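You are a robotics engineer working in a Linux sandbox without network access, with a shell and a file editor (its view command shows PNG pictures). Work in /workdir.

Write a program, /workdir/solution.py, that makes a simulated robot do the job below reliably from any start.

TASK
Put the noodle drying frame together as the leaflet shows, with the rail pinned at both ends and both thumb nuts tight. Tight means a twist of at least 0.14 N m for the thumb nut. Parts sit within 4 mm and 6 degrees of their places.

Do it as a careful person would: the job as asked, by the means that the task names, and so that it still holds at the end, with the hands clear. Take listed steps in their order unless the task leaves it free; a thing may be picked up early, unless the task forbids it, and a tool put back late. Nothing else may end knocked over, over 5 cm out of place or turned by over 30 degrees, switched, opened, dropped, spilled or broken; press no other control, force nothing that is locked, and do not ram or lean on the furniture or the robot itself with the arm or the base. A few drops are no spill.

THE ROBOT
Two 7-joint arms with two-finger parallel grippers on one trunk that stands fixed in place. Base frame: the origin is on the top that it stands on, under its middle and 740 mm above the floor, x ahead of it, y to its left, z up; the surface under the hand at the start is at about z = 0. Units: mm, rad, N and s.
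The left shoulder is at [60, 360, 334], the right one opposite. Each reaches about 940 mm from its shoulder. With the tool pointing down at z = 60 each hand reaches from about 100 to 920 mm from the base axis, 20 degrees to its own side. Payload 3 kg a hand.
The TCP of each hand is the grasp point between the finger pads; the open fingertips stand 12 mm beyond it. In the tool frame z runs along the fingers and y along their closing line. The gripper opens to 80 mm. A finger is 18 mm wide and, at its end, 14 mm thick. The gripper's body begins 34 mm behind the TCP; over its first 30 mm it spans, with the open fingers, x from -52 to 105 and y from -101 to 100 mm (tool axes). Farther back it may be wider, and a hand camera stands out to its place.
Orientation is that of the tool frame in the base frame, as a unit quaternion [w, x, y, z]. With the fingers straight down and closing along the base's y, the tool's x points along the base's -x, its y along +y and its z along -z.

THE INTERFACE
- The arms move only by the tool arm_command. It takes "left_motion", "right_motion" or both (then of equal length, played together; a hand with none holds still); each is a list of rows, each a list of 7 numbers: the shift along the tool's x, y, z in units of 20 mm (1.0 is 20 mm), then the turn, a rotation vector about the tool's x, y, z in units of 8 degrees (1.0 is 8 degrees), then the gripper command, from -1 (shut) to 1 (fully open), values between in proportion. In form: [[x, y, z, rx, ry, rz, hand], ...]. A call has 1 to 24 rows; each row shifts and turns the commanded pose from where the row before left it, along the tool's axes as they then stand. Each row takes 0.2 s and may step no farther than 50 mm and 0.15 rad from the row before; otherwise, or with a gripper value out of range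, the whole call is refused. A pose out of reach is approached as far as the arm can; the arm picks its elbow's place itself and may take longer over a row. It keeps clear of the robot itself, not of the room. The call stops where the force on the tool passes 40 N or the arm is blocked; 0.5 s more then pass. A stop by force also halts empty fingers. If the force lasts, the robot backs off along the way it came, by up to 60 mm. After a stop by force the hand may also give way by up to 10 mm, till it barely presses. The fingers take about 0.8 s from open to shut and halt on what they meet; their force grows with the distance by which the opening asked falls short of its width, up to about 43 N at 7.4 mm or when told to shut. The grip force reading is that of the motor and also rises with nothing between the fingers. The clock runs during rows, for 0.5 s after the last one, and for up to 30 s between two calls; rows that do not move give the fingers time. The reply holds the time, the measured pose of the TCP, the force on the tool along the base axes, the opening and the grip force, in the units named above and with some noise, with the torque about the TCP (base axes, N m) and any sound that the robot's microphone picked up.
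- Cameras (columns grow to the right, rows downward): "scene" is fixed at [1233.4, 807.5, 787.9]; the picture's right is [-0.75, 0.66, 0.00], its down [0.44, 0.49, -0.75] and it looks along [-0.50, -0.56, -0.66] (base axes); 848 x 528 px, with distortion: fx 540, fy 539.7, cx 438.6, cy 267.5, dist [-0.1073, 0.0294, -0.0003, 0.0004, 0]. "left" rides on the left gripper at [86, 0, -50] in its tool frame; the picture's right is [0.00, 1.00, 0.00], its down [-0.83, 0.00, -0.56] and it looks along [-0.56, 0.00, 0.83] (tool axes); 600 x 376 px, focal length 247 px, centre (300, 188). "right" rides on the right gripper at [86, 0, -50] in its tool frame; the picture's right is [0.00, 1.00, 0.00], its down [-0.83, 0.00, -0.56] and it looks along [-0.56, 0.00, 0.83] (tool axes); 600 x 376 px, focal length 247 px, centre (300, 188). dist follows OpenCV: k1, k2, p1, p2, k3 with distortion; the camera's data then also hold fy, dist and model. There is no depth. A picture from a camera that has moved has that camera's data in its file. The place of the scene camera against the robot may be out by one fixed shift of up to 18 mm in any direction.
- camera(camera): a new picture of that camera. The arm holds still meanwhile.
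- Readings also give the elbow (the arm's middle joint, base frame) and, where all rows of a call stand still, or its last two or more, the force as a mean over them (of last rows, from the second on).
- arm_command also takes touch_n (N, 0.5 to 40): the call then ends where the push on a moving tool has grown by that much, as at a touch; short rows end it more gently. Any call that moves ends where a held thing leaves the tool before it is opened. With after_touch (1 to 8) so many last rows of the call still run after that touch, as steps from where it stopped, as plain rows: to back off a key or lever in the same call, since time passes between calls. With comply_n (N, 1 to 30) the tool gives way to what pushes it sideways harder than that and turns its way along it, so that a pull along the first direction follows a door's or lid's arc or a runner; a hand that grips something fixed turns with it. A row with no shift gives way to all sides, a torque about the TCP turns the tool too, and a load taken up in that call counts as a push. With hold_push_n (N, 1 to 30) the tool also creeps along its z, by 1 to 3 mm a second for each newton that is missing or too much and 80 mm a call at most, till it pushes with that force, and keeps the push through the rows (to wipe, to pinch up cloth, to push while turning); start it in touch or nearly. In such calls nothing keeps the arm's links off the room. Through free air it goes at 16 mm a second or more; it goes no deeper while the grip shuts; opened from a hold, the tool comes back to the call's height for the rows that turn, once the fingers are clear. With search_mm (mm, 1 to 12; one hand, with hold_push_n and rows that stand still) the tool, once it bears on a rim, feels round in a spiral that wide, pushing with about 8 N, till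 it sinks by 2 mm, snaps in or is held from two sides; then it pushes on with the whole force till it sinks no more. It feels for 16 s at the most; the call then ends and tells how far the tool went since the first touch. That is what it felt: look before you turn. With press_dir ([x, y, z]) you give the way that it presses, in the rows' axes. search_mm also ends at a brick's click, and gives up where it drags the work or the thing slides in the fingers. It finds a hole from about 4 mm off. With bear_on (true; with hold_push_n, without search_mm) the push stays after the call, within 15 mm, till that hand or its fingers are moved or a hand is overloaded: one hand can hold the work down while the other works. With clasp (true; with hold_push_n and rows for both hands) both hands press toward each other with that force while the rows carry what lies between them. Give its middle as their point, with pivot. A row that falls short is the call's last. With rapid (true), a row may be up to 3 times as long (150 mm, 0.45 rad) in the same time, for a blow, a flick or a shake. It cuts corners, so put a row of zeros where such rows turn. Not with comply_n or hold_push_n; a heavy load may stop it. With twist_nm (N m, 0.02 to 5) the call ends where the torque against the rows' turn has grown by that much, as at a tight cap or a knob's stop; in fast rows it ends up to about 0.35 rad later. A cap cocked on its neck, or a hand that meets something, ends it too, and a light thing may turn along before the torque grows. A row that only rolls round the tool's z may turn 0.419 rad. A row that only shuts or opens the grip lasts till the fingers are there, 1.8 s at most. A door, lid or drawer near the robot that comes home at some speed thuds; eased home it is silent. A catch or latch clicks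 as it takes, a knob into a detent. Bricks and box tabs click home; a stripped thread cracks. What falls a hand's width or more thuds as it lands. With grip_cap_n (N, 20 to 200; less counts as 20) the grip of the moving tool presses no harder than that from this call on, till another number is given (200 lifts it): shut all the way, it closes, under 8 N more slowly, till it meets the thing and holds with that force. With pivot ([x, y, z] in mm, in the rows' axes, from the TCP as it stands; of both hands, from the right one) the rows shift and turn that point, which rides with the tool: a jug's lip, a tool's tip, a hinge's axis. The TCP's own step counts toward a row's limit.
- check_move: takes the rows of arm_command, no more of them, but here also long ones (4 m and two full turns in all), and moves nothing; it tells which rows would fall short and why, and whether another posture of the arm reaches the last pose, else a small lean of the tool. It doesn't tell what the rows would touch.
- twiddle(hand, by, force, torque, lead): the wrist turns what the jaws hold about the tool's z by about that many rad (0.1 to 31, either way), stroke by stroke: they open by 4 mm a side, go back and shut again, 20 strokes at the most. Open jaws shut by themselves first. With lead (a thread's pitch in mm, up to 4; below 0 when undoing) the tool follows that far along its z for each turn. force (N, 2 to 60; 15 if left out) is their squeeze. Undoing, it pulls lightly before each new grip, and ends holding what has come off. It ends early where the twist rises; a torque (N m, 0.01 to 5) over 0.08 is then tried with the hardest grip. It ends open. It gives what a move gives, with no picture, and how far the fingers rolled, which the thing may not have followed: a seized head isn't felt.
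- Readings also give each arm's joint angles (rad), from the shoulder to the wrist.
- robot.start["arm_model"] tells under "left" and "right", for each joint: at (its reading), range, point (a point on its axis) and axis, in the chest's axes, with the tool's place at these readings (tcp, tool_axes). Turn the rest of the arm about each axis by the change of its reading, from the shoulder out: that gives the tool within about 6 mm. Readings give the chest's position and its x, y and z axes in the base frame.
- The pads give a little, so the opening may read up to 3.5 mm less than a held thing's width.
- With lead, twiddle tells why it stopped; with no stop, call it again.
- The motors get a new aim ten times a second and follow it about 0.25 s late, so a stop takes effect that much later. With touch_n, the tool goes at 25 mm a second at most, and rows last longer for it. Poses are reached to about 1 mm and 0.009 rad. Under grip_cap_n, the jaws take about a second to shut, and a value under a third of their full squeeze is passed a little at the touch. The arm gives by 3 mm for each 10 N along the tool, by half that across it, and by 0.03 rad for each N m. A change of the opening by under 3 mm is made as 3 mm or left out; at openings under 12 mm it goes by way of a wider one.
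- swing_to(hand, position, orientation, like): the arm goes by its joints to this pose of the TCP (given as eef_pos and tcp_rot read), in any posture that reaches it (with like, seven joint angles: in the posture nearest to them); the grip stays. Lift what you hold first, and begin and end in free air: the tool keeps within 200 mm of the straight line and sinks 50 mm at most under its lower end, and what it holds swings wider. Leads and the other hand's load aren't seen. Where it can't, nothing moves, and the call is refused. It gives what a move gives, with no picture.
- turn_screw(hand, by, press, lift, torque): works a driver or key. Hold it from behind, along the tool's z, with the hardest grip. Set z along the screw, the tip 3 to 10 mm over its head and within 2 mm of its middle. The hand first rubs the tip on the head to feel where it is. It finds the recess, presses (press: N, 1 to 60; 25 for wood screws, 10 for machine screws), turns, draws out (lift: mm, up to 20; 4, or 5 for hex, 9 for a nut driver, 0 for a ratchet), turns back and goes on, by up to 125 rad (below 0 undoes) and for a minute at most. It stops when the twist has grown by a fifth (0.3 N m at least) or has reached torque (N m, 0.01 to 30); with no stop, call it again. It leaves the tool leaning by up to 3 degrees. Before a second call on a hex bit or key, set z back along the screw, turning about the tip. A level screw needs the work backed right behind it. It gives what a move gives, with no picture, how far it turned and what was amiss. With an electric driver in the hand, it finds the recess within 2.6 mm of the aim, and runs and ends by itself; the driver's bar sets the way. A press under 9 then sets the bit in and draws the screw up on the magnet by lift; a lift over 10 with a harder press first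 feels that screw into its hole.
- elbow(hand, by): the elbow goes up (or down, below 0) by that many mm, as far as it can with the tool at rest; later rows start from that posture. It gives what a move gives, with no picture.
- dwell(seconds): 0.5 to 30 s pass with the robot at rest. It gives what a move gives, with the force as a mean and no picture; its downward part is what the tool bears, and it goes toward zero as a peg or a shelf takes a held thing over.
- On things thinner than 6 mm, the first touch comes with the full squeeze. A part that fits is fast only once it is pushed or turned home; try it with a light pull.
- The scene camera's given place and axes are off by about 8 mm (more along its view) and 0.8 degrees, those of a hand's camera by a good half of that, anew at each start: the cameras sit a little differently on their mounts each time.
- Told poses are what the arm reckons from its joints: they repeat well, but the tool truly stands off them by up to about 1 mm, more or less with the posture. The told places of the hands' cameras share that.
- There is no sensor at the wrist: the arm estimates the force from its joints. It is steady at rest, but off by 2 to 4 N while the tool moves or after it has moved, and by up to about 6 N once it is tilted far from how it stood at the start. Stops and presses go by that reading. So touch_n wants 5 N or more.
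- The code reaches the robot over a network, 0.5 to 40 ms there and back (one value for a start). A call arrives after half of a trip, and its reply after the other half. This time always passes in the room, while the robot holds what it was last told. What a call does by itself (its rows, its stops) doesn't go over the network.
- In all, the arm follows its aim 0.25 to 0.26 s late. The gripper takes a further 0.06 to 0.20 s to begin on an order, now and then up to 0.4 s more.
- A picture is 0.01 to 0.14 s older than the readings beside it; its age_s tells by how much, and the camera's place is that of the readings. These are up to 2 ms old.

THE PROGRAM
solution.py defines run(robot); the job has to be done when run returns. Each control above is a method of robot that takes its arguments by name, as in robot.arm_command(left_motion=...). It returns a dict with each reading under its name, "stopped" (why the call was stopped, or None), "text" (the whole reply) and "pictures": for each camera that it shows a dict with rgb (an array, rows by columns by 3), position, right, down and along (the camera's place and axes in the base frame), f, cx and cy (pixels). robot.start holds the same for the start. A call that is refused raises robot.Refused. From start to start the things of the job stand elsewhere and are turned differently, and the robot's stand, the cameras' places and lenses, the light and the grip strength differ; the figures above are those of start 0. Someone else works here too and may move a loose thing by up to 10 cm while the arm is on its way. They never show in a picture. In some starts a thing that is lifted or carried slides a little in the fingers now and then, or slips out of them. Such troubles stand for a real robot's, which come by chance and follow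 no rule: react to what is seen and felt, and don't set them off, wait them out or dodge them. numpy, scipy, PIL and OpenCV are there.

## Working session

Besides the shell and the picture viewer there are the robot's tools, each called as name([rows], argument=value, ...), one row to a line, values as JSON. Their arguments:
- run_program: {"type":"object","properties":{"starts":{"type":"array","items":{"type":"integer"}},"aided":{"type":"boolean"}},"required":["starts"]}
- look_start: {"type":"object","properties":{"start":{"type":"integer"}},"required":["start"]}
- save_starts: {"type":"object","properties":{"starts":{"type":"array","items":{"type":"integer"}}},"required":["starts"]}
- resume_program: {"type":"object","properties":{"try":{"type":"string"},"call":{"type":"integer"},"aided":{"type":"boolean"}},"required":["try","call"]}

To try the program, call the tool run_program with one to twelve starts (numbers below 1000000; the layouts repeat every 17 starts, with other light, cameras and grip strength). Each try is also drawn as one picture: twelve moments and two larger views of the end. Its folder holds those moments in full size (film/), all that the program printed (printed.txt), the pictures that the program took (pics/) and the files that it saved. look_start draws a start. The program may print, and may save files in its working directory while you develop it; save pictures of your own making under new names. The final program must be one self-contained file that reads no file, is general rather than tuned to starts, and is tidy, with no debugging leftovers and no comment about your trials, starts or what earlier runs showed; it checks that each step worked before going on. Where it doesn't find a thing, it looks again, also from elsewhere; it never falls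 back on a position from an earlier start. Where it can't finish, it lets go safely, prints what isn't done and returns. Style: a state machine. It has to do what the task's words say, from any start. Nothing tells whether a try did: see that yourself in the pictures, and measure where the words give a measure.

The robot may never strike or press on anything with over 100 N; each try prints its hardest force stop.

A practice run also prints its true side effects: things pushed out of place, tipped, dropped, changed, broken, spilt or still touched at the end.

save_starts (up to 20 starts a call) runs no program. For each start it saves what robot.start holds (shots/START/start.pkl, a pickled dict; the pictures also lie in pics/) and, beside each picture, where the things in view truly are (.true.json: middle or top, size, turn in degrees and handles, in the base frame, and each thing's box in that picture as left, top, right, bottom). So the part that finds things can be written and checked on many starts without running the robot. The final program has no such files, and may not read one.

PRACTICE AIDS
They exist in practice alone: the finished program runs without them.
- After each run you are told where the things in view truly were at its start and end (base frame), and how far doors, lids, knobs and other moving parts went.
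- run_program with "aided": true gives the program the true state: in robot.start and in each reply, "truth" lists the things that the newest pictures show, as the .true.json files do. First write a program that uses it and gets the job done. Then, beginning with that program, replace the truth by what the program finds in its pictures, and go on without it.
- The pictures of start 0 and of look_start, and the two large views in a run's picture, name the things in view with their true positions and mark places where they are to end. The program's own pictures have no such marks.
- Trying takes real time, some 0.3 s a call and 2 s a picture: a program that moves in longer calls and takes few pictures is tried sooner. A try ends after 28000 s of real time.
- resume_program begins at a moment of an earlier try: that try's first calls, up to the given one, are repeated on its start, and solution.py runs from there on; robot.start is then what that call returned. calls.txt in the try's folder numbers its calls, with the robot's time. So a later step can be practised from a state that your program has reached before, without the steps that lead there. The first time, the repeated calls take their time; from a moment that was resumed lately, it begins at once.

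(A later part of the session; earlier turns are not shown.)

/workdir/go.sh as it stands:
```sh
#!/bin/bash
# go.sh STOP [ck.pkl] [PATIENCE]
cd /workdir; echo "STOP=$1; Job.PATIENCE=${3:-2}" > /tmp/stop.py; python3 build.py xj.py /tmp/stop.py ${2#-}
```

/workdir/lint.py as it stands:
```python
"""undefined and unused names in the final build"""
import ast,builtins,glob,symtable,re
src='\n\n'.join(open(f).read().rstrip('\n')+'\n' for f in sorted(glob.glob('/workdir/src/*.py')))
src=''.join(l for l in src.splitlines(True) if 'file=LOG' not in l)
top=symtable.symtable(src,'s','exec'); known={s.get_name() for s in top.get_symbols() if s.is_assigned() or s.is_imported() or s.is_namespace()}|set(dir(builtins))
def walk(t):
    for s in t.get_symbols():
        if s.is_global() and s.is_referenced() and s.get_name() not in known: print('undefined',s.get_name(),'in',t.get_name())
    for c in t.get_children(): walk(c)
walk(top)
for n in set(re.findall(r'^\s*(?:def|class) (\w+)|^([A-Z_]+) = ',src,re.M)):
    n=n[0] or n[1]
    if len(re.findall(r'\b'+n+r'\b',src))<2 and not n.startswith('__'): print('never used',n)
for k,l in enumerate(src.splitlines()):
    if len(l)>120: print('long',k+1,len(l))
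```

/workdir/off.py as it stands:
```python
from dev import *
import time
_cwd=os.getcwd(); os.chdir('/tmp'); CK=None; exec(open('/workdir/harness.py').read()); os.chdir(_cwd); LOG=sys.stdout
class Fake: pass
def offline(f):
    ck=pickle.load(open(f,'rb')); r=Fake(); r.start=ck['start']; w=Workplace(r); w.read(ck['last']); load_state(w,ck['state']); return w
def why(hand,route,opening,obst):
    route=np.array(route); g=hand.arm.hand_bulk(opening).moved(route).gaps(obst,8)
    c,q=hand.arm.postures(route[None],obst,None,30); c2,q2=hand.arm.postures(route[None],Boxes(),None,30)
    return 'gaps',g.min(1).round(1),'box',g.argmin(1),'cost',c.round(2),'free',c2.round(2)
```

```bash
cd /workdir && sed -n 140,271p src/b_shapes.py && cat src/f_hands.py
```

```text
               ((side * (POST_X + 8.5), side * 150), both(60), (0, PLANK_TOP)))
    s.fill((both(POST_X - 8.5), both(60), (0, PLANK_TOP)))
    s.hull = Boxes.spanning((both(150), both(60), (0, PLANK_TOP)))
    return s


def upright_shape():
    s, half = Shape("upright", "pale"), 10.6
    s.prism(mirrored([(15, -TENON), (15, 0), (23, 0), (23, SHOULDER), (10, SHOULDER), (10, NECK_TOP)]),
            (Y, Z, X), -8, 8)
    s.prism(rectangle(half, half, 0, WINDOW), (Y, Z, X), -8, 8, hole=True)
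    s.lathe([(3, NECK_TOP), (3, STUD_TOP), (0, STUD_TOP)])
    tenons = (both(8), both(15), (-TENON, 0)), (both(8), both(10), (SHOULDER, NECK_TOP))
    s.fill((both(8), both(23), (0, WINDOW - half)), (both(8), both(23), (WINDOW + half, SHOULDER)),
           (both(8), (half, 23), (0, SHOULDER)), (both(8), (-23, -half), (0, SHOULDER)), *tenons)
    s.hull = Boxes.spanning((both(8), both(23), (0, SHOULDER)), *tenons,
                            (both(3), both(3), (NECK_TOP, STUD_TOP)))
    return s


def rail_shape():
    s, body, tip = Shape("rail", "brown"), RAIL_END - 4, 8.4
    for a, b in itertools.product(both(1), both(1)):
        s.edge((-body, 10 * a, 10 * b), (body, 10 * a, 10 * b), a * Y, b * Z)
        for u, v in ((Y, Z), (Z, Y)):
            taper = b * u + 0.4 * a * X
            for x, half, neighbour in ((RAIL_END, tip, a * X), (body, 10, b * u)):
                middle = a * x * X + half * b * u
                s.edge(middle - half * v, middle + half * v, neighbour, taper)
        s.ring(shift(a * PIN_X, 0, 10 * b), 4.6, (0, b), (0, b))
    s.fill((both(body), both(10), both(10)), (both(RAIL_END), both(tip), both(tip)))
    s.hull = Boxes.spanning((both(RAIL_END), both(10), both(10)))
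    return s


def arm_shape():
    s, half, bevel = Shape("arm", "brown"), 6.6, 2.0
    side, lands = [(108, 0), (108, ARM_TOP - bevel), (108 - bevel, ARM_TOP)], [108 - bevel]
    for y in NOTCHES[:2:-1]:
        side += [(y + half + bevel, ARM_TOP), (y + half, ARM_TOP - bevel), (y + half, NOTCH_FLOOR),
                 (y - half, NOTCH_FLOOR), (y - half, ARM_TOP - bevel), (y - half - bevel, ARM_TOP)]
        lands += [y + half + bevel, y - half - bevel]
    side[-2:] = [(NOTCHES[3] - half, ARM_TOP)]
    s.prism(mirrored(side), (Y, Z, X), -14, 14)
    s.prism(rectangle(8.5, 10.5), (X, Y, Z), 0, ARM_TOP, hole=True)
    for sign in both(1):
        s.fill((both(14), (sign * 10.5, sign * 108), (0, NOTCH_FLOOR)),
               (both(14), (sign * 10.5, sign * (NOTCHES[3] - half)), (0, ARM_TOP)),
               ((sign * 8.5, sign * 14), both(10.5), (0, ARM_TOP)),
               *[(both(14), (sign * a, sign * b), (0, ARM_TOP)) for a, b in zip(lands[:-1:2], lands[1::2])])
    s.hull = Boxes.spanning((both(14), both(108), (0, ARM_TOP)))
    return s


def pin_shape():
    s = Shape("pin", "red")
    s.lathe([(0, -SHANK), (3.2, -SHANK), (4, 0.9 - SHANK), (4, 0), (8, 0), (9, 1), (9, 15), (6, 20), (0, 20)])
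    s.hull = Boxes.spanning((both(4), both(4), (-SHANK, 0)), (both(8.5), both(8.5), (0, 20)))
    return s


def nut_shape():
    s = Shape("nut", "brass")
    s.lathe([(0, 0), (7, 0), (7, 5.5), (12.5, 5.5), (12.5, NUT_TOP - 1), (11.5, NUT_TOP), (0, NUT_TOP)])
    s.ring(shift(0, 0, NUT_TOP - 0.8), 3.1, (0, 1), (0, 1))
    s.hull = Boxes.spanning((both(12), both(12), (0, NUT_TOP)))
    return s


def rod_shape():
    s = Shape("rod", "pale")
    s.lathe([(0, -150), (ROD_RADIUS, -150), (ROD_RADIUS, 150), (0, 150)], turn(Y, 90))
    s.hull = Boxes.spanning((both(150), both(ROD_RADIUS), both(ROD_RADIUS)))
    return s


def block_shape():
    s = Shape("block", "blue")
    s.prism(rectangle(50, 20), (X, Y, Z), 0, 30)
    for side in both(1):
        s.ring(shift(side * 25, 0, 30), 5, (0, 1), (0, 1))
    s.fill((both(50), both(20), (0, 30)))
    s.hull = s.solid
    return s


def leaflet_shape():
    """The origin is the middle of the sheet's lower edge; the print faces along x."""
    s, lean = Shape("leaflet", "paper"), turn(Y, -30)
    sheet = carry(lean, [(0, y, z) for y, z in rectangle(210, 150, 0, 150)])
    for a, b in zip(sheet, np.roll(sheet, -1, 0)):
        out = np.cross(b - a, lean[:3, 0])
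        s.edge(a, b, lean[:3, 0] + 1e-5 * out, -lean[:3, 0] + 1e-5 * out)
    s.solid = Boxes.spanning(((-2, -0.5), both(209), (1, 299))).moved(lean)
    s.hull = Boxes.joined([Boxes.spanning(((-12, 0), both(210), (0, 300))).moved(lean),
                           Boxes.spanning(((-185, 0), both(210), (0, 6)),
                                          ((-185, -110), both(210), (0, 190)))])
    return s


SHAPES = {s.kind: s for s in (plank_shape(), upright_shape(), rail_shape(), arm_shape(), pin_shape(),
                              nut_shape(), rod_shape(), block_shape(), leaflet_shape())}


class Node:
    """A pose relative to a parent: the room (None), another node or a hand's name."""

    def __init__(self, local, parent=None):
        self.local, self.parent = local, parent
        self.anchor = None      # the middle of its leeway, if that is not where it was last seen

    def attach(self, parent, local):
        self.parent, self.local, self.anchor = parent, local, local if parent else None

    def chain(self, tools):
        parent = tools[self.parent] if isinstance(self.parent, str) else self.parent
        return [self] + (parent.chain(tools) if parent else [])

    def rides_on(self, other):
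        return isinstance(self.parent, Node) and (self.parent is other or self.parent.rides_on(other))

    def world(self, tools=None):
        T = np.eye(4)
        for node in self.chain(tools):
            T = node.local @ T
        return T


class Part(Node):
    def __init__(self, kind, local, parent=None):
        super().__init__(local, parent)
        self.kind, self.shape = kind, SHAPES[kind]
# ----------------------------------------------------------------------------
# The hands: readings and moves
# ----------------------------------------------------------------------------

class Trouble(Exception):
    """A step did not work out."""


class NoRoom(Trouble):
    """An arm has no way to where it is wanted."""


def tool_turn(yaw, tilt):
    """The tool pointing down, tilted about its closing line and turned about the
    vertical. With a tilt above 0 the camera swings down and looks flatter."""
    return turn(Z, yaw) @ turn(Y, -tilt) @ DOWN


def between(waypoints, step, degrees):
    """Poses that lead through the waypoints by steps no larger than these."""
    poses = [waypoints[0]]
    for a, b in zip(waypoints, waypoints[1:]):
        distance, angle = apart(a, b)
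        count = max(1, int(np.ceil(max(distance / step, angle / degrees))))
        poses += [blend(a, b, (k + 1) / count) for k in range(count)]
    return poses


class Hand:
    def __init__(self, robot, name, report):
        self.robot, self.name, self.report = robot, name, report
        self.arm = Arm(robot.start, name)
        self.read(robot.start)
        self.aim = self.pose                # the commanded pose
        self.opening = self.gap             # the commanded opening
        self.told_mount = inverse(self.pose) @ camera_pose(robot.start["pictures"][name])
        self.mount = Node(self.told_mount, name)
        self.side = 1 if name == "left" else -1
        self.load, self.held_width, self.parked = None, 0.0, False

    def read(self, reply):
        def reading(key):
            return np.array(reply[f"{self.name}_{key}"], float)

        self.pose = pose(Rotation.from_quat(np.roll(reading("tcp_rot"), -1)).as_matrix(), reading("eef_pos"))
        self.joints, self.force, self.moment = reading("joint angles"), reading("ft_force"), reading("moment")
        self.gap = float(np.clip(reading("finger_gap"), 0, OPEN))

    def call(self, control, **arguments):
        reply = getattr(self.robot, control)(**arguments)
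        self.report(reply)
        distance, angle = apart(self.aim, self.pose)
        if reply["stopped"] or distance > 6 or angle > 3:
            self.aim = self.pose
        if self.load and self.gap < self.held_width - 6.5:
            raise Trouble(f"the {self.load.kind} has slipped out of the fingers")
        return reply

    def load_bulk(self):
        return self.load.shape.hull.moved(self.load.local) if self.load else Boxes()

    def hand_bulk(self):
        return self.arm.hand_bulk(self.gap, self.load_bulk())

    def bulk(self):
        return self.arm.bulk(self.joints, self.hand_bulk())

    def glide(self, *targets, step=30.0, rest=0, **options):
        """Straight moves of the tool through the targets; tells why they stopped, if they did."""
        poses = between([self.aim, *targets], step, min(step / 5 + 1, 7.5))
        poses += poses[-1:] * rest
        for first in range(0, len(poses) - 1, 24):
            chunk = poses[first:first + 25]
            moves = [inverse(a) @ b for a, b in zip(chunk, chunk[1:])]
            rows = [np.r_[m[:3, 3] / 20, np.degrees(spin_of(m)) / 8, self.opening / 40 - 1].tolist() for m in moves]
            self.aim = chunk[-1]
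            stopped = self.call("arm_command", **{f"{self.name}_motion": rows}, **options)["stopped"]
            if stopped or self.aim is not chunk[-1]:
                return stopped or "the arm fell short"
        return None

    def set_fingers(self, opening):
        self.opening = float(np.clip(opening, 0, OPEN))
        self.glide(self.aim, rest=1)

    def open(self):
        if self.opening < OPEN - 1:
            self.set_fingers(OPEN)

    def swing(self, joints, target=None):
        """One move by the joints, cut into legs where the tool would stray or sink or it is refused."""
        track = self.arm.forward(np.linspace(self.joints, joints, 17))[:, :3, 3]
        stray = np.linalg.norm(track - np.linspace(track[0], track[-1], 17), axis=1).max()
        if stray < 150 and track[:, 2].min() > track[[0, -1], 2].min() - 35:
            before, self.aim = self.aim, self.arm.forward(joints) if target is None else target
            orientation = np.roll(Rotation.from_matrix(self.aim[:3, :3]).as_quat(), 1)
            try:
                stopped = self.call("swing_to", hand=self.name, position=self.aim[:3, 3].tolist(),
                                    orientation=orientation.tolist(), like=np.asarray(joints).tolist())["stopped"]
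            except self.robot.Refused as refusal:
                self.aim = before
                if np.abs(joints - self.joints).max() < 0.3:
                    raise Trouble(f"the {self.name} arm would not swing: {refusal}") from None
            else:
                if stopped or np.abs(joints - self.joints).max() > 0.5:
                    raise Trouble(f"the {self.name} arm did not get there: {stopped or 'it took another posture'}")
                return
        self.swing((self.joints + joints) / 2)
        self.swing(joints, target)
```

```bash
cd /workdir && cat harness.py && python3 t_plan.py nut 2 4 1
```

```text
import pickle,time as _time
np.set_printoptions(precision=2,suppress=True,linewidth=200)
LOG=open('log.txt','w',buffering=1)
def log(*a): print(*a,file=LOG)
class Spy:
    def __init__(s,robot): s._r=robot; s.start=robot.start; s.Refused=robot.Refused; s.n=0; s.truth={}; s.time=0; s.last=robot.start; s.note(robot.start)
    def note(s,r):
        if r.get('truth'): s.lasttruth=r['truth']
    def __getattr__(s,k):
        f=getattr(s._r,k)
        def g(**a):
            try: r=f(**a)
            except s.Refused as e:
                log('REFUSED',k,e,np.round(a.get('position',0)),np.round(a.get('like',0),2),s.last.get(a.get('hand','left')+'_joint angles')); raise
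            s.n+=1; s.note(r)
            if k=='camera':
                log(f'#{s.n} camera',a['camera']); s.pic=r['pictures'][a['camera']]
            else:
                s.last=r
                h=a.get('hand') or ('left' if 'left_motion' in a else 'right')
                ex={x:(np.round(y,2).tolist() if isinstance(y,(list,float)) else y) for x,y in a.items() if x not in('hand','position','orientation','like','left_motion','right_motion')}
                if k=='arm_command': ex['rows']=len(a[h+'_motion'])
                if k=='swing_to': ex['dq']=round(float(np.abs(np.array(a['like'])-r[h+'_joint angles']).max()),3)
                log(f"#{s.n} t={r['time']:.1f} {k[:5]} {h[0]} {r[h+'_eef_pos']} F{r[h+'_ft_force']} gap {r[h+'_finger_gap']}",ex,('STOP '+r['stopped'].split('): ')[-1][:34]) if r['stopped'] else '')
                extra=[l for l in r['text'].split('\n') if l and not l.startswith(('left_','right_','time','chest','truth','stopped','left joints allow','right joints allow','stops so far'))]
                if extra: log('    ',' | '.join(extra)[:400])
            return r
        return g
def keep(view,name,**more):
    d=dict(rgb=view.rgb,focal=view.focal,centre=view.centre,dist=view.distortion,mount=view.mount.local,owner=view.mount.parent,tools={k:n.local for k,n in view.tools.items()},bulk=(view.bulk.poses,view.bulk.halves,view.bulk.radii),**more)
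    pickle.dump(d,open(name+'.pkl','wb'))
import base64,zlib
_N=[0]
_oldpic=Workplace.picture
def _pic(self,camera):
    v=_oldpic(self,camera); _N[0]+=1; v.name=f'v{_N[0]:03d}{camera[0]}'; log('   =',v.name); VIEWS.append((v,self)); return v
VIEWS=[]
Workplace.picture=_pic
def dump_state(w):
    idx={id(p):k for k,p in enumerate(w.parts)}
    return dict(parts=[(p.kind,p.local.copy(),idx.get(id(p.parent),p.parent if isinstance(p.parent,str) else None),{k:v for k,v in vars(p).items() if k not in('kind','local','parent','shape')}) for p in w.parts],
        hands={n:dict(mount=h.mount.local,told=h.told_mount,aim=h.aim,opening=h.opening,parked=h.parked,held=h.held_width,load=idx.get(id(h.load))) for n,h in w.hands.items()},scene=w.scene_mount.local,colours=w.table_colours,bare=None if w.bare_table is None else np.packbits(w.bare_table),top=w.table_top)
def flush():
    for v,w in VIEWS: keep(v,v.name,state=dump_state(w))
    VIEWS.clear()
_oldcall=Hand.call
def _call(self,control,**a):
    flush(); return _oldcall(self,control,**a)
Hand.call=_call
def checkpoint(w,name,**more):
    r=w.robot; st={k:v for k,v in r.start.items() if k not in('pictures','truth','text')}
    st['pictures']={c:{k:v for k,v in p.items() if k!='rgb'} for c,p in r.start['pictures'].items()}
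    pickle.dump(dict(state=dump_state(w),start=st,call=r.n,last={k:v for k,v in r.last.items() if k not in('pictures','truth','text')},**more),open(f'ck_{name}.pkl','wb')); log('CHECKPOINT',name,'call',r.n,'cpu',round(_time.process_time(),1))
def load_state(w,s):
    w.parts=[Part(k,T) for k,T,_,_ in s['parts']]
    for p,(_,_,par,ex) in zip(w.parts,s['parts']): p.parent=w.parts[par] if isinstance(par,int) else par; vars(p).update(ex)
    for p in w.parts:
        if p.parent is not None and p.anchor is None: p.anchor=p.local if isinstance(p.parent,str) else shift(np.sign(p.local[0,3])*POST_X,0,PLANK_TOP)
    w.plank=next((p for p in w.parts if p.kind=='plank'),None)
    for n,d in s['hands'].items():
        h=w.hands[n]; h.mount.local,h.told_mount,h.aim,h.opening,h.parked=d['mount'],d['told'],d['aim'],d['opening'],d['parked']; h.held_width=d.get('held',0); h.load=None if d['load'] is None else w.parts[d['load']]
    w.scene_mount.local=s['scene']; w.table_colours=s['colours']; w.unseen=Boxes()
    G=ground(REACH,4)
    if 'top' in s: w.bare_table=np.unpackbits(s['bare'])[:G[...,0].size].reshape(G.shape[:2])>0; w.table_top=s['top']
    else:
        O=ground(((150,980),(-800,900)),4); b=np.unpackbits(s['bare'])[:O[...,0].size].reshape(O.shape[:2]); w.table_top=np.percentile(O[b>0][:,:2],(.7,99.3),axis=0).T
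        w.bare_table=cv2.medianBlur(sample(b,(G[...,:2]-(150,-800))/4),3)>0
def resumed(robot):
    ck=pickle.loads(zlib.decompress(base64.b64decode(CK))); robot.start=ck['start']; robot.n=ck['call']; robot.last=ck['last']
    w=Workplace(robot); w.read(ck['last']); load_state(w,ck['state']); _N[0]=ck['call']; return w,ck
def slots_of(w):
    slots=frame_slots(w.plank)
    for s in slots:
        if s.host.part is not None:
            c=[p for p in w.parts if p.kind==s.kind and isinstance(p.parent,Part) and length(p.world()[:3,3]-s.seat()[:3,3])<(30 if s.kind=='rail' else 14)]
            if c and s.kind=='rail' and c[0].local[0,0]<0 and not any(p.parent is c[0] for p in w.parts): c[0].attach(c[0].parent,c[0].local@turn(Z,180))
            s.part=c[0] if c else None; s.settled=bool(c) and length(s.error())<4
    return slots
def truths(robot,*names): return [(t['name'],t['centre'],{k:v for k,v in t.items() if k not in('name','centre','box','size')}) for t in getattr(robot,'lasttruth',[]) if any(n in t['name'] for n in names)]
def six(T): return np.r_[T[:3,3],np.degrees(spin_of(T))].round(2)
_oldread=Workplace.read
TRACK=[]
def _read(self,reply):
    _oldread(self,reply); TRACK.append((getattr(self.robot,'n',0),{n:(h.joints,h.gap) for n,h in self.hands.items()}))
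    if 'leant' in reply.get('text','') or reply.get('stopped'):
        for n,h in self.hands.items():
            g=h.arm.link_bulk(h.joints).gaps(self.obstacles(),60)
            if g.min()<30: log('   near',n,h.joints.tolist(),g.round(0))
Workplace.read=_read
def shares(result):
    parts=list(dict.fromkeys(m.part for m in result.matches)); out={}
    for p in parts:
        if result.expected(p)>3: out.setdefault(p.kind,[]).append('%.2f/%d'%(result.share(p),result.expected(p)))
    return ' '.join(k+' '+','.join(v) for k,v in out.items())
_oldmeasure=measure_frame
def measure_frame(*a,**k):
    r=_oldmeasure(*a,**k); log('  fit',shares(r)); return r
025_start3 [670. 200.] rel [ 95. -99.] ['nut l 3.2 >[552. 410.  16.]', 'nut l 3.6 >[544. 410.  16.]', 'nut l 1.2 '] 51 s
025_start3 [680. 231.] rel [ 126. -108.] ['nut l 4.7 >[552. 410.  16.]', 'nut l 3.6 >[544. 410.  16.]', 'nut l 1.2 '] 51 s
024_start6 [713. -12.] rel [-199.  -46.] ['nut r 3.6 >[416. -58.  16.]', 'nut r 2.0 '] 10 s
025_start2 [606. -48.] rel [-207.   10.] ['nut r 3.5 >[ 444. -138.   16.]', 'nut r 1.5 '] 7 s
```

```bash
cd /workdir && ./go.sh 15 - 6 && python3 lint.py | head; wc -l solution.py; cat sm.sh ll.sh
```

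```text
2662 lines
2662 solution.py
#!/bin/bash
# sm.sh glob : short summary of runs
for d in /workdir/runs/$1; do echo "== $(basename $d) $(grep -c . $d/calls.txt) calls, last ck $(grep CHECKPOINT $d/log.txt | tail -1 | cut -d' ' -f2-)"; grep -e JUDGE $d/log.txt; grep -A12 Traceback $d/printed.txt | tail -4; grep -n -e TROUBLE -e SLID -e LOOSE -e GONE -e SHIFTED -e ASTRAY -e SEEK -e "FOUND IN" -e LOCATE -e "LOST FRAME" -e "FRAME MOVED" -e REFUSED -e leant -e "STOP the arm" -e "entered [a-z]* True" -e sound -e thud $d/log.txt | sed -E 's/(left|right) joints allow a turn[^]]*\]( \| )?//; s, +, ,g' | cut -c1-${2:-170} | head -${3:-14}; done
#!/bin/bash
# ll.sh run from to [width]
d=$(ls -d /workdir/runs/*$1 | tail -1)
sed -n "$2,$3p" $d/log.txt | grep -v -e " camera " | sed -E 's/(left|right) joints allow a turn[^]]*\]( \| )?//' | sed -E "s,np.float64,,g; s, +, ,g; s,\[ ,[,g; s,\. ,.0 ,g; s/\{'rows': ([0-9]+)\}/r\1/; s/\{'dq': [0-9.]+\}//; s/, / /g; s/'//g" | grep -v '^ *$' | cut -c1-${4:-200}
```

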